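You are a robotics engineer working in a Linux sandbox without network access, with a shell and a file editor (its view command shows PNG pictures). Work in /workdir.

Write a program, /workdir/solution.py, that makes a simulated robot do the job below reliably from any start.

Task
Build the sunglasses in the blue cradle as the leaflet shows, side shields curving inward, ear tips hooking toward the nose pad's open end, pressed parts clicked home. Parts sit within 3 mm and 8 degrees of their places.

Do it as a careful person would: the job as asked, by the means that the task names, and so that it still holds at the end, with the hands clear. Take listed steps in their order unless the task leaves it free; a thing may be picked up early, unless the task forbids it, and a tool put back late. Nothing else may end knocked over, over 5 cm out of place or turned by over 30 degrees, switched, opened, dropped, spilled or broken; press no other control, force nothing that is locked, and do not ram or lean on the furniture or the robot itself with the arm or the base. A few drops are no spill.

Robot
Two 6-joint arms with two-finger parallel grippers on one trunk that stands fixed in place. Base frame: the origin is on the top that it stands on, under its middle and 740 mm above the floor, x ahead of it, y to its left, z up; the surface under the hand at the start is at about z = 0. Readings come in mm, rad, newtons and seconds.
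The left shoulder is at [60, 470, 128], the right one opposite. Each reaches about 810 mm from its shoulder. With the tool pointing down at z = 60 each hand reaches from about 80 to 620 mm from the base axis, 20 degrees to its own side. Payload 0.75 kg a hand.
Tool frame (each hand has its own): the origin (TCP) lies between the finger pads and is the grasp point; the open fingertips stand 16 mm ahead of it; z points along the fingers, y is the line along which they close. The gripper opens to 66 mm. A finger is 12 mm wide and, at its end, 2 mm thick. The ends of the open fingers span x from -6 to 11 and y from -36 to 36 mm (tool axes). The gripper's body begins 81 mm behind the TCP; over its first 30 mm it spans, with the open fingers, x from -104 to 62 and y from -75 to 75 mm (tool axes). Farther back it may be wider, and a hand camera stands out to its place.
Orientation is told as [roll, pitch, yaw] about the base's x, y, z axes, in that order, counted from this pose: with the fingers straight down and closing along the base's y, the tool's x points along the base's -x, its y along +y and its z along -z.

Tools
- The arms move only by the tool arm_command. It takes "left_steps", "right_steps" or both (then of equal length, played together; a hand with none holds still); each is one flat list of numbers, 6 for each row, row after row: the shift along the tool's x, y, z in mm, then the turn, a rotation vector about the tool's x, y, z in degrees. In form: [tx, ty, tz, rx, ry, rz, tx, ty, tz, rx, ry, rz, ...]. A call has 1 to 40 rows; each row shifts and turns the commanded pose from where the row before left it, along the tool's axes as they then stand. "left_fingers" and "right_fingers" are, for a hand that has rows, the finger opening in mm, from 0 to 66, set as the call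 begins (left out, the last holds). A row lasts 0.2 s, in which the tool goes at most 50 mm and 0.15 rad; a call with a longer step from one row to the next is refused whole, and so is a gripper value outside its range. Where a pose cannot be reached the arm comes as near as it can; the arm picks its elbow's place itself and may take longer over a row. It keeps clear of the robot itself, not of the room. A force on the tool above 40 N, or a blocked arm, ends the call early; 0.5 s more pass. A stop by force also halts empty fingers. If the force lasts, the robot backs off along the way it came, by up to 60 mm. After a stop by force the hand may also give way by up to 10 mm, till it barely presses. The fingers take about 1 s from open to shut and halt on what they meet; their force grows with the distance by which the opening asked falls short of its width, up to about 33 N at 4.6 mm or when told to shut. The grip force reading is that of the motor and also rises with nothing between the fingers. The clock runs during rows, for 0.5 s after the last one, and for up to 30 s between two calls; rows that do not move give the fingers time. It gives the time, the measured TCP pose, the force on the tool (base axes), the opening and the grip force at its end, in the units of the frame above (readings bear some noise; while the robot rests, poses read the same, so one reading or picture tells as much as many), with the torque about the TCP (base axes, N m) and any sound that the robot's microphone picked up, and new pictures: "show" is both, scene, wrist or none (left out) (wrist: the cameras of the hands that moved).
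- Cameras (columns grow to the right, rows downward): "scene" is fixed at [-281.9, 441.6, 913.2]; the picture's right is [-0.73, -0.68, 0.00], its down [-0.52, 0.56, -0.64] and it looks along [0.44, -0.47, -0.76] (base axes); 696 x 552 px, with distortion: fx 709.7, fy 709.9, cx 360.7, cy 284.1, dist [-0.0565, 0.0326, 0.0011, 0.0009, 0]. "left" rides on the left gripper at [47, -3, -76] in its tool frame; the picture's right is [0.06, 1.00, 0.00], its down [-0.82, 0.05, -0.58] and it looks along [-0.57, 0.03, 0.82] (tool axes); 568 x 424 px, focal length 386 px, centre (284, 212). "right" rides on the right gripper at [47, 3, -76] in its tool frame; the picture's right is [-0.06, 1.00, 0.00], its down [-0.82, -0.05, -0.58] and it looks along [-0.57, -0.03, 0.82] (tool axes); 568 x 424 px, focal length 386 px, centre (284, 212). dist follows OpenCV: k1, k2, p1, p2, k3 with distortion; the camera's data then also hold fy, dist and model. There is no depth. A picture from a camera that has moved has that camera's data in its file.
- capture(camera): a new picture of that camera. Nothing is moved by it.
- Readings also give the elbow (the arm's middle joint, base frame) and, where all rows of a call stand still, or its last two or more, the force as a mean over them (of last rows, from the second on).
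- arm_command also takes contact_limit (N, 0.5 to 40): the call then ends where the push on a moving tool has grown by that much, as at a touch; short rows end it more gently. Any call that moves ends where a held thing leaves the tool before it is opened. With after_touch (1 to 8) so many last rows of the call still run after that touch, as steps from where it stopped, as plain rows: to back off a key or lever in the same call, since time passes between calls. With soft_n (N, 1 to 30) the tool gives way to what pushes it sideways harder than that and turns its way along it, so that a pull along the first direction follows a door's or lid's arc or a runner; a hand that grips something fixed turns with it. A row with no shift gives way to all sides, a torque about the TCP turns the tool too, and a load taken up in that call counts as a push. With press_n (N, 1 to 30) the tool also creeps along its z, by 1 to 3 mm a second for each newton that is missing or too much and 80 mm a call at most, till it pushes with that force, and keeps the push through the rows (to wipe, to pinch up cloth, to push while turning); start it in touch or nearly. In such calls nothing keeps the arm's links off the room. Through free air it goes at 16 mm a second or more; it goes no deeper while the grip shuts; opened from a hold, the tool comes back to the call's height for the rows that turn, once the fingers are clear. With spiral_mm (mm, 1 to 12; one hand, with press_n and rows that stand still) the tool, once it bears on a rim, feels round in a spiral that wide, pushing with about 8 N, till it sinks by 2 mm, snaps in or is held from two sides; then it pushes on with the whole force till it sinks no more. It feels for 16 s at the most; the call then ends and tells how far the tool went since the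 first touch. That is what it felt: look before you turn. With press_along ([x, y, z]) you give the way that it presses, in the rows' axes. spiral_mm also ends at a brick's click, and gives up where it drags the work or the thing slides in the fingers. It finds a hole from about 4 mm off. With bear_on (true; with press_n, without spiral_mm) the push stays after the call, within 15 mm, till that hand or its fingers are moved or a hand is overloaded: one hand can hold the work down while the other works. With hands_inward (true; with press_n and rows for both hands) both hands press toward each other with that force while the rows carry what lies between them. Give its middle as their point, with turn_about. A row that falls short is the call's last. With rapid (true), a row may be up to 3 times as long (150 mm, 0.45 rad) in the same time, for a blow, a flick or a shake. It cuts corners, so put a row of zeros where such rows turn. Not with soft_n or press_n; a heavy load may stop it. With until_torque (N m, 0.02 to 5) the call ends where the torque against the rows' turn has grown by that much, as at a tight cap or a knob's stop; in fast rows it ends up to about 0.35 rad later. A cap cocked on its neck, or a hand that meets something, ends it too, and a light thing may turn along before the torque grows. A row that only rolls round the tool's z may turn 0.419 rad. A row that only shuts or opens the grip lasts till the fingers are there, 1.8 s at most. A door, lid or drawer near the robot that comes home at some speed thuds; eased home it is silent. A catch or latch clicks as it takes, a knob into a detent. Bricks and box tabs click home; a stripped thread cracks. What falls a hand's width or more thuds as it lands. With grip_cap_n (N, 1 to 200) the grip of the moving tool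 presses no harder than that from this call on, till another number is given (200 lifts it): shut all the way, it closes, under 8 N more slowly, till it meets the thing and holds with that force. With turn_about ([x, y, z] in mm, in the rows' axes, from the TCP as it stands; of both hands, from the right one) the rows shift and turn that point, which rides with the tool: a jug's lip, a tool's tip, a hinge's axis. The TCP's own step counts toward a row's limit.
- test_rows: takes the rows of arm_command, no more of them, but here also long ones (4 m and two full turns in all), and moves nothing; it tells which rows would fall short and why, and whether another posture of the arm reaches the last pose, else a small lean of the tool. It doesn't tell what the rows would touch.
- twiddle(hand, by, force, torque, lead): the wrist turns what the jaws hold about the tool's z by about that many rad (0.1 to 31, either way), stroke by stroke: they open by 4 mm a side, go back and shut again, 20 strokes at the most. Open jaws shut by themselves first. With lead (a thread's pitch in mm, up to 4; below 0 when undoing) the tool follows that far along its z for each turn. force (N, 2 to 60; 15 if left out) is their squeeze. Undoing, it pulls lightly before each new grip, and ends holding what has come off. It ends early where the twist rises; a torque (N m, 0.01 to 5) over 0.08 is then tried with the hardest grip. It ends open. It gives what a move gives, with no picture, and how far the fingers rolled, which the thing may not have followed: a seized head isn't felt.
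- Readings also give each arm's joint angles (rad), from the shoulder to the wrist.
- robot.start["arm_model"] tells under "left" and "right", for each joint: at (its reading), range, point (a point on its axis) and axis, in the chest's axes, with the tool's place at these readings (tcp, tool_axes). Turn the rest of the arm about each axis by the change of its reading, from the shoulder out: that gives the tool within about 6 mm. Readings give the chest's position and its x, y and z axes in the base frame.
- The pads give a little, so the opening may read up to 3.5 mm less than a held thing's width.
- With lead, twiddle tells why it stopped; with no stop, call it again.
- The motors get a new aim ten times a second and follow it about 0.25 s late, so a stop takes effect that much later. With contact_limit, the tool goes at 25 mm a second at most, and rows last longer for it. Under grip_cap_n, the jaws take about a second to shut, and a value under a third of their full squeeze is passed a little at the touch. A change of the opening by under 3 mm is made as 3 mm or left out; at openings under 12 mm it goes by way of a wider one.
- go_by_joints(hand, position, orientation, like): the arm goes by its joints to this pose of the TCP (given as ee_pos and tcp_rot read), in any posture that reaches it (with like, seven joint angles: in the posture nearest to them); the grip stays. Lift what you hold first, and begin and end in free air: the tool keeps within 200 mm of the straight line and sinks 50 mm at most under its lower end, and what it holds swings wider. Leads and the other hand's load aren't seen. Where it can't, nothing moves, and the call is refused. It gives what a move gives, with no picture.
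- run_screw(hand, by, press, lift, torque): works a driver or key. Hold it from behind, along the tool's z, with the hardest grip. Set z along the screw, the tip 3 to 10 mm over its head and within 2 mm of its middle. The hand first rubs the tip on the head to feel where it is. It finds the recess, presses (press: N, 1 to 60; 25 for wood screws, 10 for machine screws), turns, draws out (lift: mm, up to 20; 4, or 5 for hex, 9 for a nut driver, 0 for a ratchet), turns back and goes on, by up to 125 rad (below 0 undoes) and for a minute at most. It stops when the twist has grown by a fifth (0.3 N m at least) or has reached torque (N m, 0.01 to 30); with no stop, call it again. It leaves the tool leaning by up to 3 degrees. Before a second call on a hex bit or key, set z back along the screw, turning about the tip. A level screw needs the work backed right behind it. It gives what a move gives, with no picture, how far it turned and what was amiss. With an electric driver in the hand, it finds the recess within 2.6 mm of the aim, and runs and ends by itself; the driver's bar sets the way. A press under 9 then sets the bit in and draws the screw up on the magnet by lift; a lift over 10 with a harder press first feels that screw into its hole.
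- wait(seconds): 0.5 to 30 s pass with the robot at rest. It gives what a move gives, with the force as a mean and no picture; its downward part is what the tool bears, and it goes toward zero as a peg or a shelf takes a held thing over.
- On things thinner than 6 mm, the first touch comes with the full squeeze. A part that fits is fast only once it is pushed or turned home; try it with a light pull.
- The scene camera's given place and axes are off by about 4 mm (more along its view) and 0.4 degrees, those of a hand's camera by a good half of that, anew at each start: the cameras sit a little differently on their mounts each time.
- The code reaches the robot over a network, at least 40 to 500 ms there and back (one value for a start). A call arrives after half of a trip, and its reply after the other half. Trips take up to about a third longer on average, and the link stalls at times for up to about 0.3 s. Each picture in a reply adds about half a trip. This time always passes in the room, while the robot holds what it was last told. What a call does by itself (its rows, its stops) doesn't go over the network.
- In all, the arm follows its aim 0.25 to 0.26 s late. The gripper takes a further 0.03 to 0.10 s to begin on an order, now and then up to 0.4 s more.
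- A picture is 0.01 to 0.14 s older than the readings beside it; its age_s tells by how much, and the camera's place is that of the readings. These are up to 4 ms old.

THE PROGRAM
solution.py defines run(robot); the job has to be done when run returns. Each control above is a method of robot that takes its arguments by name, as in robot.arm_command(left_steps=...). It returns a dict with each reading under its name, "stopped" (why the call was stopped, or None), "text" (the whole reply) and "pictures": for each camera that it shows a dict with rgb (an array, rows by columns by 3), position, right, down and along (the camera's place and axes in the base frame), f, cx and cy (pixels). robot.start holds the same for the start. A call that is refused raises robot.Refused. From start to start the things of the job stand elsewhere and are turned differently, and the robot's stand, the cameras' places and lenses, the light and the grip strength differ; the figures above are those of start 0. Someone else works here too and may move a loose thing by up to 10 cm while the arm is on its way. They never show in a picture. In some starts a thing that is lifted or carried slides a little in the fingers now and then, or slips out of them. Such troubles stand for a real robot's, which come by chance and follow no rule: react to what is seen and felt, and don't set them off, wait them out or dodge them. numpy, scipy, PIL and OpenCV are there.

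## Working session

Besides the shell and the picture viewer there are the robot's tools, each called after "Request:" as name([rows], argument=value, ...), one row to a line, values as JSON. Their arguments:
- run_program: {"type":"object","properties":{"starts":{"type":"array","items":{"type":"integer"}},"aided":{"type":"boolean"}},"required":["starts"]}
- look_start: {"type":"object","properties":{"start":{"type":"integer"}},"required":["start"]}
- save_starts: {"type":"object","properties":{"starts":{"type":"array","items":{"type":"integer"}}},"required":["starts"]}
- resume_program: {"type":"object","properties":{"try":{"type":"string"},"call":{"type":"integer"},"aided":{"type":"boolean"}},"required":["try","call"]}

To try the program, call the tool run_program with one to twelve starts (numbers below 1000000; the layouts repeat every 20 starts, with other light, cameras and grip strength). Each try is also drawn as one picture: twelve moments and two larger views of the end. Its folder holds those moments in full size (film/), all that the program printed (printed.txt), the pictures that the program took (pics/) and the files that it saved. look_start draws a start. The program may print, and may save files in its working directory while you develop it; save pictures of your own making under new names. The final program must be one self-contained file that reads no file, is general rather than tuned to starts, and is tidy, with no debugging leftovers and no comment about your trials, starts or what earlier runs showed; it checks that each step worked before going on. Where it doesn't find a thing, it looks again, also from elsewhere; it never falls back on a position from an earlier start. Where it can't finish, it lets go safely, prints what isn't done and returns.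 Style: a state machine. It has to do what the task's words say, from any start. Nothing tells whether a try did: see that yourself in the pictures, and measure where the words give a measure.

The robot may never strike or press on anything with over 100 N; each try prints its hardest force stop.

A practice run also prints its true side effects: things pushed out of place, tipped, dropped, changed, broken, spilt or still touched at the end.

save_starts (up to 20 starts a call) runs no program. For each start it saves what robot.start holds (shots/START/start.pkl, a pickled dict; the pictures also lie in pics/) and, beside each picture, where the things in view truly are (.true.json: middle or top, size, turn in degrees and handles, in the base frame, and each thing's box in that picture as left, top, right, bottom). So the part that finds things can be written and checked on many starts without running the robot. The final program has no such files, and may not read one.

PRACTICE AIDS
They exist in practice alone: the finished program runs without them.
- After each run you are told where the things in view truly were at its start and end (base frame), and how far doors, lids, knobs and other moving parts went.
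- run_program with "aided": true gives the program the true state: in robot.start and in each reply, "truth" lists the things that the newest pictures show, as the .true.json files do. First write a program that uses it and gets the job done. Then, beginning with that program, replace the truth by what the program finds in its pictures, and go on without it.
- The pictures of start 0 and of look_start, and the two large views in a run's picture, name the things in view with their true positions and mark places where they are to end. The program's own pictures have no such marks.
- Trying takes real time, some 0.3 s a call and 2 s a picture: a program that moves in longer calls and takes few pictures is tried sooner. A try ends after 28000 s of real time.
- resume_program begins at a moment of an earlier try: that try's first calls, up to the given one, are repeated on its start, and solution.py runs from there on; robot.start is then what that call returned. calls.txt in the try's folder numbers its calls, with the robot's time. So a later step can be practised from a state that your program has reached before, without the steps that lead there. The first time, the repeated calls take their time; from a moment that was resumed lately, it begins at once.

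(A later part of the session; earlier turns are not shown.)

```bash
cd /workdir && cat src/c_fit.py
```

```text
# ---------------------------------------------------------------- parts in pictures

@dataclass
class View:
    """A picture, its camera's pose, and the other things that may show in it."""
    picture: Picture
    camera: np.ndarray
    others: list

    def edges(self, shape, placed):
        scene = seen_from(self.camera, [(shape, placed), *self.others])
        return self.picture.edges(scene, 0), scene[0][1]

    def behind(self, pixels):
        """The depth, the point and the material of the other things at these pixels."""
        rays = self.picture.rays(pixels)
        depth, _, material, _ = cast(seen_from(self.camera, self.others), rays)
        return depth, apply(self.camera, rays * depth[:, None]), material


class Evidence:
    """What the colours of a view say for and against a shape's silhouette, round about a pose."""

    def __init__(self, view, shape, placed, slack):
        picture, self.shape, self.view = view.picture, shape, inverse(view.camera)
        self.picture, points = picture, apply(self.view @ placed, shape.vertices)
        pixels, depth = picture.project(points), max(points[:, 2].mean(), 30)
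        limit, margin = (picture.width, picture.height), slack * picture.focal / depth
        self.corner = np.clip(pixels.min(0) - margin, 0, np.subtract(limit, 4)).astype(int)
        far = np.clip(pixels.max(0) + margin, self.corner + 4, limit).astype(int)
        self.step = 1 + int(np.prod(far - self.corner) > 150 ** 2)
        window = np.s_[self.corner[1]:far[1]:self.step, self.corner[0]:far[0]:self.step]
        v, u = np.mgrid[window]
        met, spots, materials = view.behind(np.c_[u.ravel(), v.ravel()])
        materials = materials.reshape(u.shape)
        nearer = (met < points[:, 2].max()) & (spots[:, 2] > bottom(shape, placed) + 3)
        self.weights = picture.likeness(shape.material, window, materials)
        self.weights = (self.weights + cv2.dilate(self.weights, np.ones((3, 3)))) / 2
        self.weights[grown(nearer.reshape(u.shape), 1) & (self.weights < 0)] = 0
        self.weights[grown(look_alike(materials, shape.material), 1)] = 0
        outline = cv2.morphologyEx(self.covered(placed), cv2.MORPH_GRADIENT, np.ones((2, 2)))
        self.unit = 6 / max(outline.sum(), 60)

    def covered(self, placed):
        pixels = self.picture.project(apply(self.view @ placed, self.shape.vertices))
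        pixels = np.round((pixels - self.corner) / self.step * 8).astype(np.int32)
        mask = np.zeros(self.weights.shape, np.uint8)
        for solid in np.split(pixels, self.shape.starts[1:]):
            cv2.fillConvexPoly(mask, cv2.convexHull(solid), 1, shift=3)
        return mask

    def score(self, placed):
        return self.unit * float(np.vdot(self.weights, self.covered(placed)))

    def filled(self, placed):
        """The share of the silhouette that has the shape's colour, of what can be judged."""
        weights = self.weights[self.covered(placed) > 0]
        return np.maximum(weights, 0).sum() / max(np.abs(weights).sum(), 10)


def spread_about(spreads, axes=np.eye(4)):
    """The root of the covariance of a twist, from spreads along other axes (their pose in the part)."""
    carry = np.kron(np.eye(2), axes[:3, :3])
    carry[:3, 3:] = np.cross(axes[:3, 3], axes[:3, :3].T).T
    return carry * np.asarray(spreads)


def search(evidence, guess, spread, rounds=14, count=40):
    """The pose near a guess whose silhouettes the colours bear out best, by an evolving sample."""
    def merit(u):
        return sum(e.score(guess @ from_twist(spread @ u)) for e in evidence) - 0.5 * u @ u

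    random = np.random.default_rng(0)
    mean, covariance, best = np.zeros(6), np.eye(6), (merit(np.zeros(6)), np.zeros(6))
    ranks = np.log(count // 4 + 0.5) - np.log(np.arange(count // 4) + 1)
    ranks /= ranks.sum()
    for _ in range(rounds):
        samples = mean + random.standard_normal((count, 6)) @ np.linalg.cholesky(covariance).T
        merits = np.array([merit(u) for u in samples])
        order = np.argsort(-merits)[:len(ranks)]
        if merits[order[0]] > best[0]:
            best = merits[order[0]], samples[order[0]]
        steps = samples[order] - mean
        mean, covariance = mean + ranks @ steps, 0.45 * covariance + 0.55 * (steps.T * ranks) @ steps
    return best[0], guess @ from_twist(spread @ best[1])


def refine(shape, guess, spread, views, start=None, radii=(4, 3, 2, 2, 2)):
    """Fits a shape's edges to the views, held near a guess by its spread."""
    placed, information = guess if start is None else start, np.linalg.inv(spread @ spread.T)
    for radius in radii:
        matrix, vector = information.copy(), -information @ to_twist(inverse(guess) @ placed)
        for view in views:
            edges, seen = view.edges(shape, placed)
            if len(edges.points) > 3:
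                more = view.picture.equations(edges, seen, radius)
                matrix, vector = matrix + more[0], vector + more[1]
        placed = placed @ from_twist(np.linalg.solve(matrix, vector))
    return placed


def agreement(shape, placed, views, within=1.0, inner=False):
    """The share of a shape's outline, or of its inner edges, that the views show in its place."""
    agreed = []
    for view in views:
        edges, seen = view.edges(shape, placed)
        agreed += list(view.picture.agreement(edges.where(edges.outline != inner), seen, within))
    return sum(agreed) / max(len(agreed), 15)


def best_of(scored, count):
    return sorted(scored, key=lambda entry: -entry[0])[:count]


def recognise(shape, middle, floor, views):
    """Fits a shape that lies somehow near a point. Gives the poses that explain the views, the best first."""
    evidence = [Evidence(view, shape, shift(middle - shape.middle), shape.radius + 6) for view in views]
    spread = spread_about([4, 4, 3, 0.25, 0.25, 0.25], shift(shape.middle))
    starts = []
    for face in shape.resting_faces:
        poses = [lying(shape, face, yaw, middle, floor) for yaw in np.arange(0, 360, 30) * DEG]
        starts += best_of([search(evidence, placed, spread * 0.6, 4, 16) for placed in poses], 2)
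    starts = best_of([search(evidence, placed, spread, 10, 32) for _, placed in starts], 4)
    flips = [turned_about(shape.middle, np.pi * axis) for axis in (0 * X, X, Y, Z)]
    starts += [search(evidence, starts[0][1] @ flip, spread * 0.5, 6, 24) for flip in flips]
    found = []
    for _, start in starts:
        placed = refine(shape, start, spread, views)
        merit = (sum(e.score(placed) for e in evidence) / len(views), agreement(shape, placed, views),
                 agreement(shape, placed, views, inner=True), min(e.filled(placed) for e in evidence))
        found.append((merit, placed))
    return sorted(found, key=lambda scored: -(scored[0][0] / 10 + scored[0][1] + 0.5 * scored[0][2]))


def track(shape, guess, spread, view):
    """Fits a shape to one view, near a guess; gives None where the view does not show it there."""
    evidence = Evidence(view, shape, guess, 14)
    fits = [refine(shape, guess, spread, [view], search([evidence], guess, spread)[1]),
            refine(shape, guess, spread, [view], radii=(8, 6, 4, 3, 2, 2))]
    merits = [(agreement(shape, placed, [view], 1.5), evidence.filled(placed)) for placed in fits]
    best = int(np.argmax([outline + 2 * filled for outline, filled in merits]))
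    outline, filled = merits[best]
    return fits[best] if outline > 0.6 or (outline > 0.2 and filled > 0.75) else None


def blobs(view, shape):
    """Patches of a shape's colour that the other things in a view do not explain, as (merit, middle)."""
    picture = view.picture
    v, u = np.mgrid[2:picture.height:4, 2:picture.width:4]
    depth, spots, materials = (cv2.resize(a.reshape(*u.shape, -1).astype(np.float32), (picture.width, picture.height),
                                          interpolation=cv2.INTER_NEAREST)
                               for a in view.behind(np.c_[u.ravel(), v.ravel()]))
    likeness = picture.likeness(shape.material, behind=materials)
    hidden = grown((materials < 0) | (spots[..., 2] > 40) | look_alike(materials, shape.material), 6)
    mask = cv2.morphologyEx(((likeness > 0.2) & ~hidden).astype(np.uint8), cv2.MORPH_OPEN, np.ones((2, 2)))
    count, labels = cv2.connectedComponents(grown(mask, 2).astype(np.uint8))
    sides = np.sort(np.ptp(shape.vertices, axis=0))
    found = []
    for patch in ((labels == k) & (mask > 0) for k in range(1, count)):
        pixels = np.argwhere(patch)[:, ::-1]
        scale = np.median(depth[patch]) / picture.focal
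        share = len(pixels) * scale ** 2 / (0.5 * sides[1] * sides[2])
        if 0.15 < share < 2.5 and np.ptp(pixels, axis=0).max() * scale < 2.6 * shape.radius:
            ray = view.camera[:3, :3] @ picture.rays([pixels.mean(0)])[0]
            height = np.median(spots[patch][:, 2]) + sides[0] / 2
            whole = picture.contains(pixels, 2).all() and not (grown(patch, 2) & hidden).any()
            found.append((likeness[patch].mean() * min(share, 1) * (1 if whole else 0.5),
                          view.camera[:3, 3] + ray * (height - view.camera[2, 3]) / ray[2]))
    return found


# ---------------------------------------------------------------- board and leaflet from above

CELL = 4.0


def ground(middle, cells, height):
    """The points of a level square grid."""
    grid = (np.arange(2 * cells + 1) - cells) * CELL
    return np.stack([*np.meshgrid(grid + middle[0], grid + middle[1]), np.full((len(grid),) * 2, height)], axis=-1)


def from_above(picture, camera, plane, hiding):
    """A picture laid on a grid of points: its colours, and 1 where nothing hides the grid."""
    points = apply(inverse(camera), plane.reshape(-1, 3))
    pixels = np.where(points[:, 2:] > 50, picture.project(points), -9).reshape(len(plane), -1, 2).astype(np.float32)
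    free = ~grown(picture.silhouette(seen_from(camera, hiding)), 8)
    return (cv2.remap(cv2.GaussianBlur(picture.rgb, (0, 0), 1.5), pixels, None, cv2.INTER_LINEAR),
            cv2.remap(free.astype(np.float32), pixels, None, cv2.INTER_NEAREST))


def best_match(seen, model, plane, yaws):
    """Slides and turns a square model over a map of the table; gives the best score and its pose."""
    half, matches = len(model) // 2, []
    for yaw in yaws:
        template = cv2.warpAffine(model, cv2.getRotationMatrix2D((half, half), -float(yaw), 1), model.shape[:2])
        _, score, _, (column, row) = cv2.minMaxLoc(cv2.matchTemplate(seen, template, cv2.TM_CCORR))
        matches.append((score, pose(turn(yaw * DEG * Z), (*plane[row + half, column + half, :2], 0))))
    return best_of(matches, 1)[0]


def guess_board(picture, camera):
    """The likeliest pose of the board in a picture taken from above."""
    def features(rgb, weight):
        logs = np.log(rgb.astype(np.float32) + 10)
        both = np.dstack([logs[..., 1], 2 * (logs[..., 2] - logs[..., 0])]) * weight[..., None]
        mean = cv2.GaussianBlur(both, (0, 0), 6) / (cv2.GaussianBlur(weight, (0, 0), 6)[..., None] + 1e-3)
        return np.clip(both - mean * weight[..., None], -0.4, 0.4)

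    plane, patch = ground(camera[:3, 3], 140, 14.0), ground((0, 0), 70, 14.0)
    seen = from_above(picture, camera, plane, fingers_at(camera @ inverse(MOUNTS[picture.side]), picture.gap))
    above = pose(TOOL_DOWN, (0, 0, 3000))
    material = cast(seen_from(above, [(shape, IDENTITY) for shape in (BOARD, FRAME, TABLE)]),
                    apply(inverse(above), patch.reshape(-1, 3)) / 2986)[2]
    model = PALETTE[np.where(material < 0, MATERIALS.index('table'), material)].reshape(patch.shape)
    return best_match(features(*seen), features(model, np.ones(patch.shape[:2], np.float32)), plane,
                      range(0, 360, 5))[1]


def find_leaflet(views):
    """The pose of the leaflet, from the line where its pale page meets the wood; None if no view shows it."""
    plane, pale, count = ground((450, 0), 170, 0.0), 0, 0
    for view in views:
        hiding = [(shape, placed) for shape, placed in view.others if shape not in (TABLE, LEAFLET)]
        rgb, valid = from_above(view.picture, view.camera, plane, hiding)
        logs = np.log(rgb.astype(np.float32) + 10)
        valid *= rgb.min(2) < 245
        pale, count = pale + valid * np.tanh((0.28 - logs[..., 0] + logs[..., 2]) / 0.1), count + valid
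    x, y, _ = np.moveaxis(ground((0, 0), 62, 0.0), 2, 0)
    page = (x > 0) & (x < 20) & (np.abs(y) < 210)
    model = 2.0 * page - ((np.abs(x) < 20) & (np.abs(y) < 240))
    seen = pale / np.maximum(count, 1)
    score, foot = best_match((seen + (count > 0)).astype(np.float32), model.astype(np.float32), plane, range(-60, 61, 2))
    return foot @ shift(96, 0, 0) if score > 0.3 * page.sum() else None
```

```bash
cd /workdir && cat src/d_arm.py
```

```text
# ---------------------------------------------------------------- arms

TOUCH = 9.0         # N: a load that counts as having met something


class Trouble(Exception):
    """A step did not work; the state machine recovers and tries again."""


class Arm:
    """One arm: its readings, the pose last commanded, and moves to true poses."""

    def __init__(self, robot, name, calibration):
        self.robot, self.name, self.calibration = robot, name, calibration
        self.side = 1 if name == 'left' else -1
        self.clicks, self.opening, self.adrift = 0, 66.0, True
        self.take(robot.start)
        self.aim = self.reading

    def take(self, reply):
        roll, pitch, yaw = reply[self.name + '_tcp_rot']
        rotation = turn(yaw * Z) @ turn(pitch * Y) @ turn(roll * X) @ TOOL_DOWN
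        self.reading = pose(rotation, reply[self.name + '_ee_pos'])
        self.gap = reply[self.name + '_finger_gap']
        self.force = np.array(reply[self.name + '_force'], float)
        heard = [line for line in reply['text'].splitlines() if line.startswith('heard')]
        self.clicks += any('snap' in line or 'click' in line for line in heard)
        self.reply = reply

    def tool(self):
        return self.calibration.tool(self.side, self.reading)

    def error(self, tool, point=FINGERTIP):
        return apply(tool, point) - apply(self.tool(), point)

    def call(self, control, **arguments):
        try:
            self.take(getattr(self.robot, control)(**arguments))
        except self.robot.Refused as refusal:
            raise Trouble(f'a move was refused: {refusal}') from refusal
        if self.reply['stopped'] or 'as far as the arm can' in self.reply['text']:
            self.aim, self.adrift = self.reading, True
            raise Trouble(f'a move ended early: {self.reply["stopped"] or "out of reach"}')

    def anchor(self):
        """Rows count from the commanded pose, which is not known at the start or after a stop: sets it."""
        aim = shift(0, 0, 15) @ self.reading
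        self.call('go_by_joints', hand=self.name, position=[float(v) for v in aim[:3, 3]],
                  orientation=[float(v) for v in self.reply[self.name + '_tcp_rot']],
                  like=[float(v) for v in self.reply[self.name + '_joint angles']])
        self.aim, self.adrift = aim, False

    def send(self, aims, **options):
        """Plays one row for each commanded pose."""
        for first in range(0, len(aims), 40):
            batch = aims[first:first + 40]
            rows = [to_twist(inverse(a) @ b) / [1, 1, 1, DEG, DEG, DEG] for a, b in zip([self.aim, *batch], batch)]
            self.call('arm_command', **{self.name + '_steps': np.round(rows, 5).ravel().tolist()}, **options)
            self.aim = batch[-1]

    def go(self, aim):
        """Commands a pose, along a straight line."""
        move = to_twist(inverse(self.aim) @ aim)
        count = int(max(size(move[:3]) / 6, size(move[3:]) / 0.05)) + 1
        self.send([blend(self.aim, aim, (k + 1) / count) for k in range(count)])

    def follow(self, postures):
        """Goes by the joints through the postures, with a short rest at each."""
        joints, aims = backward(self.side, self.aim), []
        for posture in postures:
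            posture = posture + JOINT_FRICTION * np.tanh((posture - joints) / 0.02)
            aims += between(self.side, joints, posture) + [forward(self.side, posture)]
            joints = posture
        self.send(aims)

    def grip(self, opening, squeeze=200):
        rows = 3 + int(abs(self.gap - opening) / 14) + 4 * (opening == 0)
        self.opening = opening
        self.send([self.aim] * rows, grip_cap_n=squeeze, **{self.name + '_fingers': float(opening)})

    def picture(self):
        self.send([self.aim], show='wrist')
        return Picture(self.reply['pictures'][self.name], self.side, self.reading, self.gap)

    def righted(self, aim, tool, point):
        """A commanded pose, turned about a point of the tool by what the true pose lacks."""
        missing = turn_vector(tool[:3, :3] @ self.tool()[:3, :3].T)
        gain = np.interp(size(missing), [0.4 * DEG, 1.5 * DEG], [0, 0.9])
        return turned_about(apply(aim, point), gain * missing) @ aim

    def reach(self, tool, point=FINGERTIP):
        """One straight move that takes out what is missing to a true pose."""
        self.go(shift(self.error(tool, point)) @ self.righted(self.aim, tool, point))

    def sinking(self, point):
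        """How far a point of the tool sinks for each rad of each joint."""
        joints = backward(self.side, self.reading)
        heights = [apply(forward(self.side, joints + step), point)[2] for step in 1e-4 * np.eye(6)]
        return (apply(self.reading, point)[2] - np.array(heights)) / 1e-4

    def lower(self, tool, point=FINGERTIP, way=-Z, stride=7.0, press=TOUCH, within=0.0):
        """Brings a point of the tool down to its true place, in steps that all go one way, since the
        joints stick when they turn back. Ends early at a click or at a touch; within so many mm of
        the place it first presses. Takes the load off again, and gives the distance that is left.

        The joints are springs. Against a stop they are bent in the one way that pushes straight
        down, or the hand would drift sideways by millimetres and take the work along."""
        free, blocked, moving, clicks = self.aim, 0.0, True, self.clicks
        for _ in range(120):
            error, sinking = self.error(tool, point), self.sinking(point)
            stiffness, ahead = 1 / (sinking @ (sinking / JOINT_STIFFNESS)), error @ way
            load = blocked * stiffness
            if ahead < 0.5 or self.clicks > clicks or load > (press if ahead < within else TOUCH) or self.force[2] > 36:
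                break
            step = np.clip(0.5 * ahead, 0.8, stride) if load < 4 else min(3 / stiffness, 2.0)
            if moving:
                free = shift(0.7 * (error - ahead * way)) @ (self.righted(free, tool, point) if stride > 3 else free)
            wanted = blocked + step * (load >= 4)
            free = shift((step - wanted + blocked) * way) @ free
            self.go(forward(self.side, backward(self.side, free) + wanted * stiffness * sinking / JOINT_STIFFNESS))
            made = ahead - self.error(tool, point) @ way
            moving = made > 0.4 * step or self.force[2] < 6
            blocked = max(blocked + step - made, 0.0) * (self.force[2] >= 6) * (0.75 if made > 0.7 * step else 1)
            free = shift((wanted - blocked) * way) @ free
        if blocked > 0.5:
            self.go(free)
        return self.error(tool, point) @ way

    def rise(self, height, careful=12.0):
        """Goes straight up, in small steps for the first so many mm."""
        top = shift(0, 0, height) @ self.tool()
        turned = self.calibration.joints(self.side, top) - backward(self.side, self.reading)
        self.go(forward(self.side, backward(self.side, self.aim) + 2 * JOINT_FRICTION * np.tanh(turned / 0.01)))
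        for _ in range(30):
            error = self.error(top)
            if error[2] < 2.5:
                break
            self.go(shift(*(0.7 * error[:2]), min(error[2] + 1, 4 if height - error[2] < careful else 14)) @ self.aim)


def between(side, start, end):
    """Tool poses a row apart, on the straight way between two postures."""
    move = to_twist(inverse(forward(side, start)) @ forward(side, end))
    count = int(max(size(move[:3]) / 28, np.abs(end - start).max() / 0.09, size(move[3:]) / 0.1)) + 1
    return [forward(side, start + (end - start) * (k + 1) / count) for k in range(count)]
```

```bash
cd /workdir && cat src/e_plan.py
```

```text
# ---------------------------------------------------------------- the parts of the leaflet

@dataclass
class Pinch:
    """Two faces by which a part can be held: the middle between them, the line along which the fingers
    close, the width, and how far the fingertips may reach past the middle, the best first. Only a firm
    pinch is good enough for fitting the part; the others serve to move it or to turn it over."""
    middle: tuple
    axis: np.ndarray
    width: float
    depths: tuple
    cost: float = 0.0
    firm: bool = True


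@dataclass(eq=False)
class Grasp:
    pinch: Pinch
    hand: np.ndarray            # the tool's pose in the part
    cost: float = 0.0


@dataclass(eq=False)
class Kind:
    """A kind of part. It meets its mate lead mm above its place, and is seated by 'grip' (pressed
    while held), by 'fingertips' (let go, then pressed from above) or by its own 'weight'."""
    shape: Shape
    pinches: list
    lead: float
    seated_by: str
    symmetries: tuple = (IDENTITY,)
    squeeze: float = 200
    let_go: float = 0.0         # height above its place at which the fingers open

    def grasps(self):
        grasps = []
        for pinch, sense, swing in itertools.product(self.pinches, (1, -1), np.arange(0, 360, 10) * DEG):
            closing, along = sense * pinch.axis, turn(swing * pinch.axis) @ (X if pinch.axis[2] else -Z)
            for rank, depth in enumerate(pinch.depths):
                hand = pose(np.c_[np.cross(closing, along), closing, along], pinch.middle + depth * along)
                hand = hand @ shift(-FINGERTIP)
                if gap_between([(GRIPPER, hand), *fingers_at(hand, pinch.width + 1)], [(self.shape, IDENTITY)], 1) > 0:
                    grasps.append(Grasp(pinch, hand, pinch.cost + 0.7 * rank))
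        return grasps


@dataclass(eq=False)
class Part:
    name: str
    kind: Kind
    place: np.ndarray           # where it belongs, in the frame
    store: np.ndarray = None    # where the board has a holder for it
    mate: 'Part' = None         # the temple that it goes on
    carrier: object = None      # gives the pose of what it rides on; None while it is not found
    local: np.ndarray = None
    clicked: bool = False
    done: bool = False
    troubles: int = 0

    @property
    def placed(self):
        return self.carrier() @ self.local

    def ride(self, carrier, placed):
        self.carrier, self.local = carrier, inverse(carrier()) @ placed


HALF_TURN = pose(turn(np.pi * Z))


def leaflet_parts():
    """The parts in the leaflet's order. The nose pad's legs and the tips' hooks point along -x."""
    lens = Kind(lens_shape(), [Pinch((0, 0, 2), turn(k * np.pi / 4 * Z) @ X, 42, (1.7, 0.8)) for k in range(4)],
                3.0, 'fingertips', let_go=3.0,
                symmetries=tuple(turned_about(2 * Z, flip * X) @ pose(turn(k * np.pi / 2 * Z))
                                 for flip in (0, np.pi) for k in range(4)))
    nose = Kind(nose_shape(), [Pinch((0, 0, 6.5), Y, 12.1, (2.5, 1)), Pinch((3, 0, 6.5), Y, 12.1, (2.5, 1), 0.6),
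                               Pinch((-19.5, 0, 6.5), Y, 22, (2.5, 1), 2, False),
                               Pinch((0, 0, 5.5), Z, 11, (3, 1.5), 1, False)], 5.7, 'fingertips', squeeze=8)
    shield = Kind(shield_shape(), [Pinch((0, 0, 15), Y, 11.1, (5, 2, -2)),
                                   Pinch((0, 10.9, 4.4), X, 49, (5, 3, 1), 1, False),
                                   Pinch((0, -3.5, 11), X, 18.5, (1.5, 0), 3, False),
                                   Pinch((0, 0, 11), Z, 22, (2, 0), 1, False)], 91.0, 'weight')
    parts = [Part(f'{name} lens', lens, shift(0, side * RIM_Y, 21), shift(PEDESTAL_X, side * PEDESTAL_Y, 21))
             for name, side in (('left', 1), ('right', -1))]
    parts.append(Part('nose pad', nose, shift(STUD_X, 0, 24)))
    temples, shields, tips = [], [], []
    for name, side, colour, tip_colour in (('left', 1, 'red', 'yellow'), ('right', -1, 'blue', 'green')):
        def at(height):
            return shift(SOCKET_X, side * SOCKET_Y, height)
        temple = Kind(temple_shape(colour), [Pinch((0, 0, 42), X, 11.8, (6, 2)), Pinch((0, 0, 42), Y, 4.6, (6, 3), 1)],
                      10.0, 'grip', (IDENTITY, HALF_TURN))
        tip = Kind(tip_shape(tip_colour), [Pinch((0, 0, 10), Y, 9, (3, 1)), Pinch((0, 0, 8), X, 12.9, (3, 1), 1)],
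                   14.5, 'grip')
        temples.append(Part(f'{colour} temple', temple, at(20), shift(HOLDER_X, -side * HOLDER_Y, BOARD_TOP)))
        shields.append(Part(f'{name} shield', shield, at(30) @ (HALF_TURN if side > 0 else IDENTITY), mate=temples[-1]))
        tips.append(Part(f'{tip_colour} ear tip', tip, at(106.5), shift(HOLDER_X, side * PEG_Y, 15), temples[-1]))
    return parts + temples + shields + tips


# ---------------------------------------------------------------- the room, and plans in it

CLEAR = 22.0        # mm kept from all things on the way between two places
STEEPEST = 53 * DEG
REGRIP = 12.0       # what setting a part down and gripping it anew counts for among the costs


def way_in(tool):
    """The most nearly downward direction that keeps a thing between the open fingers."""
    return unit(tool[2, 1] * tool[:3, 1] - Z)


@dataclass
class Plan:
    """How to take a part from one pose to another: to its place, or to where it can be gripped anew."""
    arm: Arm
    grasp: Grasp
    target: np.ndarray
    cost: float
    symmetry: np.ndarray = None     # how the part is turned in its place
    settled: np.ndarray = None      # how it comes to lie, if it is set down
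    effort: float = 0.0             # what it will then still cost


class World:
    """Where things are, and what the arms can do among them."""

    def __init__(self, robot):
        self.calibration = Calibration()
        self.board, self.frame = self.calibration.board, self.calibration.frame
        self.arms = [Arm(robot, name, self.calibration) for name in ('left', 'right')]
        self.parts = leaflet_parts()
        self.furniture = [(TABLE, IDENTITY), (STANDS, IDENTITY)]
        self.board_found = False

    def held(self, arm):
        return [(part.kind.shape, part.local) for part in self.parts if part.carrier == arm.tool]

    def around(self, arm, without=None):
        """Everything but the board, the frame, and this arm with what it holds."""
        other = self.arms[arm is self.arms[0]]
        return [*self.furniture, *hand_at(other.side, other.tool()), *fingers_at(other.tool(), other.gap),
                *((part.kind.shape, part.placed) for part in self.parts
                  if part.carrier not in (None, arm.tool) and part is not without)]

    def scene(self, arm, without=None):
        return [(BOARD, self.board()), (FRAME, self.frame())] * self.board_found + self.around(arm, without)

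    def look(self, arm):
        picture = arm.picture()
        self.calibration.see_board(picture, seen_from(self.board(), self.around(arm)), self.held(arm))
        return picture

    def view(self, picture, without=None):
        arm, camera = self.arms[picture.side < 0], self.board() @ picture.camera
        fingers = fingers_at(camera @ inverse(self.calibration.mount(arm.side)), picture.gap)
        held = [(part.kind.shape, part.placed) for part in self.parts if part.carrier == arm.tool and part is not without]
        return View(picture, camera, self.scene(arm, without) + fingers + held)

    def floor(self, point):
        """The height of the fixed thing under a point."""
        fixed = [(BOARD, self.board()), (FRAME, self.frame()), (TABLE, IDENTITY)]
        return max(500 - cast(seen_from(pose(TOOL_DOWN, (*point[:2], 500)), fixed), Z[None])[0][0], 0)

    def strain(self, arm, tool):
        """The cost of a tool pose to an arm; infinite where it is out of reach."""
        joints = self.calibration.joints(arm.side, tool)
        spare = to_spare(joints)
        if spare < 0.04:
            return np.inf
        return 0.08 / spare + (size(tool[:2, 3] - shoulder(arm.side)[:2]) / 500) ** 3 + 0.1 * joints[5] ** 2

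    def room(self, arm, tool, opening, scene, held=(), enough=CLEAR + 3):
        """The gap that a hand leaves to a scene. The gripper's body is known less well than its fingers."""
        tips = gap_between(fingers_at(tool, opening) + seen_from(inverse(tool), held), scene, enough)
        return gap_between(hand_at(arm.side, tool), scene, tips + 5) - 5

    def headroom(self, arm, tool, opening, scene, held=(), way=-Z):
        """How far back along its way in a hand is clear of all things; None if it cannot get there."""
        for height in range(30, 170, 10):
            raised = shift(-height * way) @ tool
            if np.isinf(self.strain(arm, raised)):
                break
            if self.room(arm, raised, opening, scene, held) >= CLEAR:
                return height
        return None

    def access(self, arm, part, placed, grasp):
        """The cost of coming to a part, or leaving it, with open fingers, and the best opening for that."""
        tool, scene = placed @ grasp.hand, self.scene(arm, part)
        best, way = (np.inf, None), way_in(tool)
        if self.room(arm, tool, grasp.pinch.width, scene, enough=2) < 0.7:
            return best
        scene.append((part.kind.shape, placed))
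        for slack in (16, 11, 7, 5):
            opening, least = min(grasp.pinch.width + slack, 66), 6.0
            for height in (0, 8, 20, 40, 70):
                wanted = min(1 + height / 12, 3)
                least = min(least, self.room(arm, shift(-height * way) @ tool, opening, scene, enough=6) + 1 - wanted)
                if least < 0.7:
                    break
            if least >= 0.7 and 3 / least < best[0]:
                best = 3 / least, opening
            if least > (slack - 5) / 2 - 2:
                break
        return best if best[1] and self.headroom(arm, tool, best[1], scene, way=way) else (np.inf, None)

    def cheapest(self, part, placed, plans, then=lambda plan: True):
        """The best of some plans that leaves room for the hand. placed is None for a part that is held."""
        best, picks = None, {}
        for plan in sorted(plans, key=lambda plan: plan.cost):
            if plan.cost == np.inf or best and plan.cost > best.cost - 2:
                break
            key = plan.arm, plan.grasp
            if key not in picks:
                picks[key] = 1 if placed is None else self.access(plan.arm, part, placed, plan.grasp)[0]
            if np.isfinite(picks[key]):
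                plan.cost += picks[key] + self.access(plan.arm, part, plan.target, plan.grasp)[0]
                if plan.cost < (best.cost if best else np.inf) and then(plan):
                    best = plan
        return best

    def picks(self, part, placed):
        """The arms and grasps that can reach a part at a pose, with their costs."""
        leaning = [(grasp, grasp.cost + tilt_cost(-placed[2, :3], grasp, 0.7)) for grasp in part.kind.grasps]
        picks = [(arm, grasp, cost + self.strain(arm, placed @ grasp.hand))
                 for grasp, cost in leaning if cost < np.inf for arm in self.arms]
        return [pick for pick in picks if pick[2] < np.inf]

    def plan_fitting(self, part, placed, picks):
        """The best plan that takes a part straight to its place."""
        plans, kind = [], part.kind
        for (arm, grasp, cost), symmetry in itertools.product(picks, kind.symmetries):
            target = self.frame() @ shift(0, 0, kind.let_go) @ part.place @ symmetry
            cost += 1.5 * tilt_cost(-target[2, :3], grasp) + 3 * (symmetry is not kind.symmetries[0])
            if cost < np.inf and grasp.pinch.firm:
                cost += max(self.strain(arm, shift(0, 0, up) @ target @ grasp.hand) for up in (0, kind.lead + 40))
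                plans.append(Plan(arm, grasp, target, cost, symmetry))
        return self.cheapest(part, placed, plans)

    def free_spots(self, part):
        """A few points of the mat, well apart, with the most room for a part and the fingers."""
        probe = Shape([disc(0, 0, 1, 1, 80, 'mat', '', 4)])
        scene = [(HOLDERS, self.board()), *(thing for thing in self.around(self.arms[0], part) if thing[0] is not TABLE)]
        margin = min(part.kind.shape.radius, 30)
        grid = itertools.product(np.arange(BOARD_X[0] + margin + 5, BOARD_X[1] - margin, 10), range(-210, 211, 10))
        points = [apply(self.board(), (x, y, BOARD_TOP)) for x, y in grid]
        spots = []
        for room, point in best_of([(gap_between([(probe, shift(p))], scene, 45), p) for p in points], len(points)):
            if room > margin + 4 and all(size(point - other) > 70 for _, other in spots):
                spots.append((room, point))
        return spots[:6]

    def plan_resting(self, part, placed, picks):
        """The best plan that sets a part down where, and how, it is easier to take on from."""
        shape, plans, spots = part.kind.shape, [], self.free_spots(part)
        least, onward = efforts(part.kind)
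        sides = [(face, effort) for face, effort in zip(shape.resting_faces, least) if effort < np.inf]
        for (arm, grasp, cost), (face, effort) in itertools.product(picks, sides):
            down, trouble = stance(shape, face, grasp)
            for (room, spot), yaw in itertools.product(spots * bool(trouble < np.inf), np.arange(0, 360, 30) * DEG):
                settled = lying(shape, face, yaw, spot, spot[2])
                target = settled @ turned_about(shape.middle, turn_vector(turn_between(down, face)))
                target = shift(0, 0, spot[2] - bottom(shape, target)) @ target
                total = (cost + trouble + effort + 30 / room + self.strain(arm, target @ grasp.hand)
                         + size(spot[:2] - (self.frame() @ part.place)[:2, 3]) / 300)
                plans.append(Plan(arm, grasp, target, total, settled=settled, effort=effort))
        outcomes = {}

        def leads_on(plan):
            key = plan.settled.tobytes()
            if key not in outcomes:
                picks = self.picks(part, plan.settled)
                if plan.effort < REGRIP:
                    outcomes[key] = self.plan_fitting(part, plan.settled, picks)
                else:
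                    outcomes[key] = any(self.access(arm, part, plan.settled, grasp)[1] for arm, grasp, cost in picks
                                        if cost + onward[grasp] < plan.effort + 4)
            return outcomes[key]
        return self.cheapest(part, placed, plans, leads_on)

    def plan(self, part, placed, picks):
        return self.plan_fitting(part, placed, picks) or self.plan_resting(part, placed, picks)

    def travel(self, arm, tool):
        """Takes a hand to a pose by a way that is clear of all things."""
        scene, held, opening = self.scene(arm), self.held(arm), arm.gap
        ends = [arm.tool(), tool]
        margin = min(CLEAR, *(self.room(arm, end, opening, scene, held) for end in ends)) - 3
        random, level = np.random.default_rng(0), max(end[2, 3] for end in ends)
        for attempt in range(150):
            lift, stray = 25 * (attempt % 8), 8 * (attempt // 8)
            vias = [shift(*random.normal(0, stray, 2), level + lift - end[2, 3]) @ end for end in ends] * (attempt > 0)
            postures = [self.calibration.joints(arm.side, via) for via in (ends[0], *vias, tool)]
            steps = (step for a, b in zip(postures, postures[1:]) for step in between(arm.side, a, b))
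            if min(map(to_spare, postures[1:])) > 0.02 and all(
                    self.room(arm, self.calibration.tool(arm.side, step), opening, scene, held) >= margin for step in steps):
                return arm.follow(postures[1:])
        raise Trouble('there is no clear way for the hand')


def tilt_cost(down, grasp, sideways=0.3):
    """The cost of the tool's lean when this direction of the part is down."""
    lean = angle(down, grasp.hand[:3, 2])
    return (lean / 0.6) ** 2 if lean < STEEPEST and abs(down @ grasp.hand[:3, 1]) < sideways else np.inf


def stance(shape, face, grasp):
    """The best way to let a part go so that it settles on a face: its direction that is down, and the cost."""
    ways = [(face, np.inf)]
    for lean in np.array([0, 12, -12, 24, -24]) * DEG:
        down = turn(lean * grasp.hand[:3, 1]) @ face
        if tilt_cost(down, grasp) < np.inf and shape.falls_back(face, down):
            ways.append((down, tilt_cost(down, grasp) + (lean / 0.3) ** 2))
    return min(ways, key=lambda way: way[1])


@functools.cache
def efforts(kind):
    """The least cost of taking a part to its place, regrips included: from each face that it rests on,
    and from each grasp."""
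    sides, grasps = kind.shape.resting_faces, kind.grasps
    lift = np.array([[grasp.cost + tilt_cost(face, grasp, 0.7) for grasp in grasps] for face in sides])
    rest = np.array([[stance(kind.shape, face, grasp)[1] for grasp in grasps] for face in sides])
    onward = np.array([min(tilt_cost(-symmetry[2, :3], grasp) for symmetry in kind.symmetries)
                       if grasp.pinch.firm else np.inf for grasp in grasps])
    for _ in range(3):
        effort = (lift + onward).min(1)
        onward = np.minimum(onward, REGRIP + (rest + effort[:, None]).min(0))
    return effort, dict(zip(grasps, onward))
```

```bash
cd /workdir && cat dev/lib.py && cat dev/exp_base.py && cat mk.sh && ls dev data && cat dev/e10.py | head -150
```

```text
import glob,pickle,sys,time,types
_src=''.join(open(f).read() for f in sorted(glob.glob('/workdir/src/[a-f]_*.py')))
exec(compile(_src,'/tmp/all.py','exec'),globals()); open('/tmp/all.py','w').write(_src)
np.set_printoptions(precision=2,suppress=True,linewidth=200)
def load(s):
    out,truth=pickle.load(open(f'/workdir/data/d{s}.pkl','rb')); pics=[]
    for d in out:
        p=Picture(dict(rgb=d['rgb'],f=d['f'],cx=d['c'][0]+.5,cy=d['c'][1]+.5),d['side'],d['reading'],d['gap'])
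        p.tool,p.camera,p.board,p.frame,p.tag,p.at=d['tool'],d['camera'],d['board'],d['frame'],d['tag'],d.get('at'); pics.append(p)
    return pics,truth
def overlay(pic,scene,ks=None,z=2):
    im=cv2.resize(np.ascontiguousarray(pic.rgb),None,fx=z,fy=z,interpolation=cv2.INTER_CUBIC)
    for k in (ks if ks is not None else range(len(scene))):
        e=pic.edges(scene,k)
        for p,o in zip(pic.project(apply(scene[k][1],e.points)),e.outline):
            cv2.circle(im,tuple(int(v) for v in ((p+.5)*z-.5)*16),12,(255,0,255) if o else (0,255,0),-1,cv2.LINE_AA,4)
    return im
def tile(ims,cols,name):
    h=max(i.shape[0] for i in ims); w=max(i.shape[1] for i in ims); rows=-(-len(ims)//cols)
    W=np.zeros((h*rows,w*cols,3),np.uint8)
    for k,i in enumerate(ims): W[h*(k//cols):h*(k//cols)+i.shape[0],w*(k%cols):w*(k%cols)+i.shape[1]]=i
    cv2.imwrite(name,W[...,::-1],[1,90])
def label(im,t):
    im=np.ascontiguousarray(im); cv2.putText(im,str(t),(3,12),0,.42,(255,255,0),1,cv2.LINE_AA); return im
def stored(B):
    sc=[]
    for sd,(c1,c2) in ((1,('blue','yellow')),(-1,('red','green'))):
        sc+=[(lens_shape(),B@shift(-75,130*sd,21)),(temple_shape(c1),B@shift(35,135*sd,9)),(tip_shape(c2),B@shift(35,205*sd,15))]
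    return sc
def replay(pics):
    cal=Calibration()
    for k,p in enumerate(pics):
        if p.tag=='s0':
            cal.see_fingers(p)
            if k==0: cal.origin=board_guesses(p,p.reading@MOUNTS[p.side])[0]
        ok=cal.see_board(p,lambda t,b:stored(b),dict(s0=50,s1=30).get(p.tag,20)); p.board,p.frame=cal.board(),cal.frame()
    return cal


import pickle, time
import builtins,re
_log=open('log.txt','w',buffering=1)
def print(*a,**k): builtins.print(re.sub(r'\[ ','[',re.sub(' +',' ',' '.join(map(str,a)))),file=_log,**k)
np.set_printoptions(precision=2,suppress=True,linewidth=200)
def overlay(pic,scene,name,ks=None):
    im=cv2.resize(np.ascontiguousarray(pic.rgb),None,fx=2,fy=2,interpolation=cv2.INTER_CUBIC)
    for k in (ks if ks is not None else range(len(scene))):
        e=pic.edges(scene,k)
        for p,o in zip(pic.project(apply(scene[k][1],e.points)),e.outline):
            cv2.circle(im,tuple(int(v) for v in ((p+.5)*2-.5)*16),12,(255,0,255) if o else (0,255,0),-1,cv2.LINE_AA,4)
    cv2.imwrite(name+'.jpg',im[::-1,::-1,::-1],[1,92])
def viewpose(target,dist,yaw,pitch):
    R=tool_rotation(yaw*DEG,pitch*DEG); return pose(R,np.array(target)-R@(MOUNTS[1][:3,3]*[1,0,1]+MOUNTS[1][:3,2]*[1,0,1]*dist))
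def tipat(p,yaw=0,pitch=0): return pose(tool_rotation(yaw*DEG,pitch*DEG),p)@shift(-FINGERTIP)
class Lab:
    def __init__(s,robot):
        s.robot=robot; s.cal=Calibration(); s.arms={h:Arm(robot,h,s.cal) for h in('left','right')}; s.n=0; s.things={}; s.held={}; s.pics=[]
    def occl(s,tool,board): return [(sh,board@M) for sh,M in s.things.values()]+[(sh,tool@M) for sh,M in s.held.values()]
    def jgo(s,a,*tools,**kw):
        q=backward(a.side,a.aim); aims=[]
        for t in tools:
            q1=s.cal.joints(a.side,t); d=to_twist(inverse(forward(a.side,q))@forward(a.side,q1))
            n=int(max(size(d[:3])/25,np.abs(q1-q).max()/.09,size(d[3:])/.1))+1
            aims+=[forward(a.side,q+(q1-q)*(k+1)/n) for k in range(n)]; q=q1
        ok=a.send(aims+[aims[-1]],**kw)
    def say(s,a,tag):
        t=a.reply['text']; extra=[l for l in t.split('\n') if not l.startswith(('left','right','chest','time_s'))]
        print(f"{tag:12s} t={a.reply['time_s']} tip {apply(inverse(s.cal.frame())@a.tool,FINGERTIP)} lag {a.aim[:3,3]-a.reading[:3,3]} F {a.force} gap {a.gap} gf {a.reply[a.name+'_grasp_force']}",a.reply['stopped'] or '',extra or '')
    def truth(s,a,key):
        a.send([a.aim],show='wrist')
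        for t in a.reply.get('truth',[]):
            if key in t['name']: print('   truth',t)
    def look(s,a,tag='',reach=0):
        pic=a.picture(); ok=s.cal.see_board(pic,s.occl,reach); s.n+=1; pic.name=f'o{s.n:03d}_{tag}'
        print('look',pic.name,ok,round(pic.share,2),'board',s.cal.board()[:2,3],'frame',s.cal.state[42:44])
        s.pics.append((pic,s.cal.board(),s.cal.frame(),dict(s.things),dict(s.held),s.cal.state.copy())); s.draw(pic); return pic
    def statics(s,pic): return [(BOARD,s.cal.board()),(FRAME,s.cal.frame()),*fingers_at(pic.tool,pic.gap),(TABLE,np.eye(4))]
    def draw(s,pic): overlay(pic,seen_from(pic.camera,s.statics(pic)+s.occl(pic.tool,s.cal.board())),pic.name)
    def fit(s,pic,key,spread,search_=True):
        held=key in s.held; D=s.held if held else s.things; sh,M=D.pop(key); par=pic.tool if held else s.cal.board()
        v=View(pic,pic.camera,s.statics(pic)+s.occl(pic.tool,s.cal.board()))
        axes=inverse(M)@shift(FINGERTIP-[0,0,5]) if held else np.eye(4); sp=spread_about(spread,axes)
        ev=Evidence(v,sh,par@M,12); S=search([ev],par@M,sp)[1]
        N=refine(sh,par@M,sp,[v],S); D[key]=(sh,inverse(par)@N); s.draw(pic)
        d=lambda N:to_twist(inverse(axes)@inverse(M)@inverse(par)@N@axes)*[1,1,1,57,57,57]
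        print('  fit',key,'search',d(S),'change',d(N),'in frame',to_twist(inverse(s.cal.frame())@N)*[1,1,1,57,57,57],'agree %.2f filled %.2f'%(agreement(sh,N,[v]),ev.filled(N))); return D[key][1]
    def begin(s,hands=('right',)):
        first=True
        for h in hands:
            a=s.arms[h]; s.jgo(a,viewpose([185,90*a.side,0],350,0,35),show='wrist'); pic=a.picture(); print('fingers',s.cal.see_fingers(pic))
            if first: s.cal.origin=board_guesses(pic,pic.reading@MOUNTS[a.side])[0]
            print(s.cal.see_board(pic,s.occl,50),pic.share); first=False
            s.jgo(a,viewpose(apply(s.cal.board(),[0,50*a.side,20]),230,0,10),show='wrist'); s.look(a,'cal',20)
            if len(hands)>1: s.jgo(a,tipat([260,400*a.side,220]))
    def save(s): pickle.dump([({k:v for k,v in vars(p).items() if k!='smooth'},b,f,{k:v[1] for k,v in t.items()},{k:v[1] for k,v in h.items()},x) for p,b,f,t,h,x in s.pics],open('pics.pkl','wb'))


V=0
def heard(a): return [l for l in a.reply['text'].split('\n') if l.startswith('heard')]
def pick(L,a,key,grasp,opening,spread,cap=200,rise=30):
    cal=L.cal; g=lambda z:shift(0,0,z)@cal.board()@L.things[key][1]@grasp
    up=a.tool.copy(); up[2,3]=max(up[2,3],g(130)[2,3])
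    L.jgo(a,up,g(130),opening=opening); L.jgo(a,g(60),show='wrist'); pic=L.look(a,key); L.fit(pic,key,spread)
    a.slide(g(20)); pic=L.look(a,key); L.fit(pic,key,spread)
    print(a.creep(g(0),across=.7,short=1)); a.grip(0,grip_cap_n=cap); a.send([a.aim]*4); L.say(a,'shut')
    sh,M=L.things.pop(key); L.held[key]=(sh,inverse(a.tool)@cal.board()@M)
    pic=L.look(a,'shut'); L.fit(pic,key,[1,1,1,.04,.03,.04])
    global V; V=0; a.creep(shift(0,0,rise)@a.tool,way=Z,across=3,short=5,stride=4); V=0
    a.slide(shift(0,0,25)@a.tool); L.say(a,'lift'); pic=L.look(a,'lift'); L.fit(pic,key,[1.5,.5,1.5,.02,.07,.02])
def place(L,a,key,goal,mouth,opening,high=100,press=30,then=None):
    cal=L.cal; t=lambda z:cal.frame()@shift(0,0,z)@goal@inverse(L.held[key][1]); P=lambda:L.held[key][1][:3,3]
    up=a.tool.copy(); up[2,3]=max(up[2,3],t(high)[2,3])
    L.jgo(a,up,t(high),t(mouth+35)); a.slide(t(mouth+20),P()); L.say(a,'over'); pic=L.look(a,'over'); L.fit(pic,key,[1,.3,1,.02,.04,.01])
    a.slide(t(mouth+12),P()); a.creep(t(mouth+6),P(),across=1.,short=1.5); pic=L.look(a,'near'); L.fit(pic,key,[.5,.3,.5,.02,.02,.01])
    print(a.creep(t(mouth+2),P()))
    for k in range(70):
        e=a.error(t(0),P()); inside=-e[2]<mouth-3
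        a.nudge([*(e[:2]*(.5 if a.force[2]<10 else 0)),-(3 if inside else 1.5)])
        if -e[2]<20: print('   step err',a.error(t(0),P()),'lag',a.aim[:3,3]-a.reading[:3,3],'F',a.force,'gap',a.gap,heard(a),a.reply['stopped'] or '')
        if heard(a) or a.force[2]>(press if inside else 14) or a.reply['stopped']: break
    if then: then(a,lambda:a.error(t(0),P()))
    pic=L.look(a,'in'); L.fit(pic,key,[.5,.3,2,.03,.03,.01])
    sh,M=L.held.pop(key); L.things[key]=(sh,inverse(cal.board())@pic.tool@M)
    a.send(a.line(blend(a.aim,a.reading,.8),4)); L.say(a,'relax'); a.grip(opening,grip_cap_n=200); L.say(a,'open'); cal.after_contact()
    a.creep(shift(0,0,15)@a.tool,way=Z,across=3,short=5,stride=4)
    a.slide(shift(0,0,30)@a.tool); pic=L.look(a,'left'); L.fit(pic,key,[1,1,2,.03,.03,.02]); L.truth(a,key.split('_')[0])
    a.slide(shift(0,0,70)@a.tool)
def from_truth(L,robot,name,near,shape,y0=-30):
    t=min((t for t in robot.start['truth'] if name in t['name']),key=lambda t:size(np.array(t['centre'][:2])-near))
    return shift(-195,-y0,0)@pose(turn((t['yaw']+90)*DEG*Z),t['centre'])@shift(-shape.middle)
def stock(L):
    for sd,(c1,c2) in ((1,('blue','yellow')),(-1,('red','green'))):
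        L.things[f'lens_{sd}']=(lens_shape(),shift(-75,130*sd,21)); L.things[c1]=(temple_shape(c1),shift(35,135*sd,9)); L.things[c2]=(tip_shape(c2),shift(35,205*sd,15))

def rep(a,tag,err): print('  ',tag,'t',a.reply['time_s'],'err',err(),'lag',a.aim[:3,3]-a.reading[:3,3],'F',a.force,'gap',a.gap,[l for l in a.reply['text'].split('\n') if not l.startswith(('left','right','chest','time_s'))],a.reply['stopped'] or '')
def pressn(forces,rows=6,**kw):
    def go(a,err):
        for n in forces:
            a.send([a.aim]*rows,press_n=n,press_along=list(a.aim[:3,:3].T@-Z),**kw); rep(a,f'press_n {n}',err)
            if heard(a): break
        a.send([a.aim]*2); rep(a,'after',err); a.aim=a.reading
    return go
cd /workdir; cat src/[a-d]_*.py dev/exp_base.py $1 > solution.py; python3 -m py_compile solution.py
data:
col.pkl
d0.pkl
d1.pkl
d10.pkl
d11.pkl
d12.pkl
d13.pkl
d14.pkl
d15.pkl
d16.pkl
d17.pkl
d18.pkl
d19.pkl
d2.pkl
d3.pkl
d4.pkl
d5.pkl
d6.pkl
d7.pkl
d8.pkl
d9.pkl
loose.pkl

dev:
ba.py
ba_state.pkl
col.py
crop.py
e1.py
e10.py
e2.py
e3.py
e4.py
e5.py
e6.py
e7.py
e8.py
e9.py
eng0.py
exp_base.py
fing.py
grid.py
lib.py
lib0.py
mk_loose.py
mont.py
par0.py
plans.sh
plot.py
t_board.py
t_cal.py
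t_fr.py
t_n.py
t_plan.py
t_rec.py
t_stiff.py
def run(robot):
    cal=Calibration(); rng=np.random.default_rng(1); out=[]
    for h in ('right','left'):
        a=Arm(robot,h,cal); L=Lab(robot); L.cal=cal
        for p in ([200,-30*a.side,120],[230,200*a.side,60]):
            L.jgo(a,tipat(p)); q0=backward(a.side,a.aim)
            seq=[1]*8+[-1]*16+[1]*16+[-1]*8
            for d in seq:
                q0=q0+d*np.array([.001,.0012,.0015,.0035,.0025,.003])
                a.send([forward(a.side,q0)]); out.append((a.side,p[0],q0,backward(a.side,a.reading)))
            for d in [1,1,-1,-1,1,-1,1,-1,-1,1]:
                q0=q0+d*np.array([.001,.0012,.0015,.0035,.0025,.003])*14
                a.send([forward(a.side,q0)]); out.append((a.side,p[0],q0,backward(a.side,a.reading)))
        L.jgo(a,tipat([260,400*a.side,220]))
    pickle.dump(out,open('rec.pkl','wb'))
```

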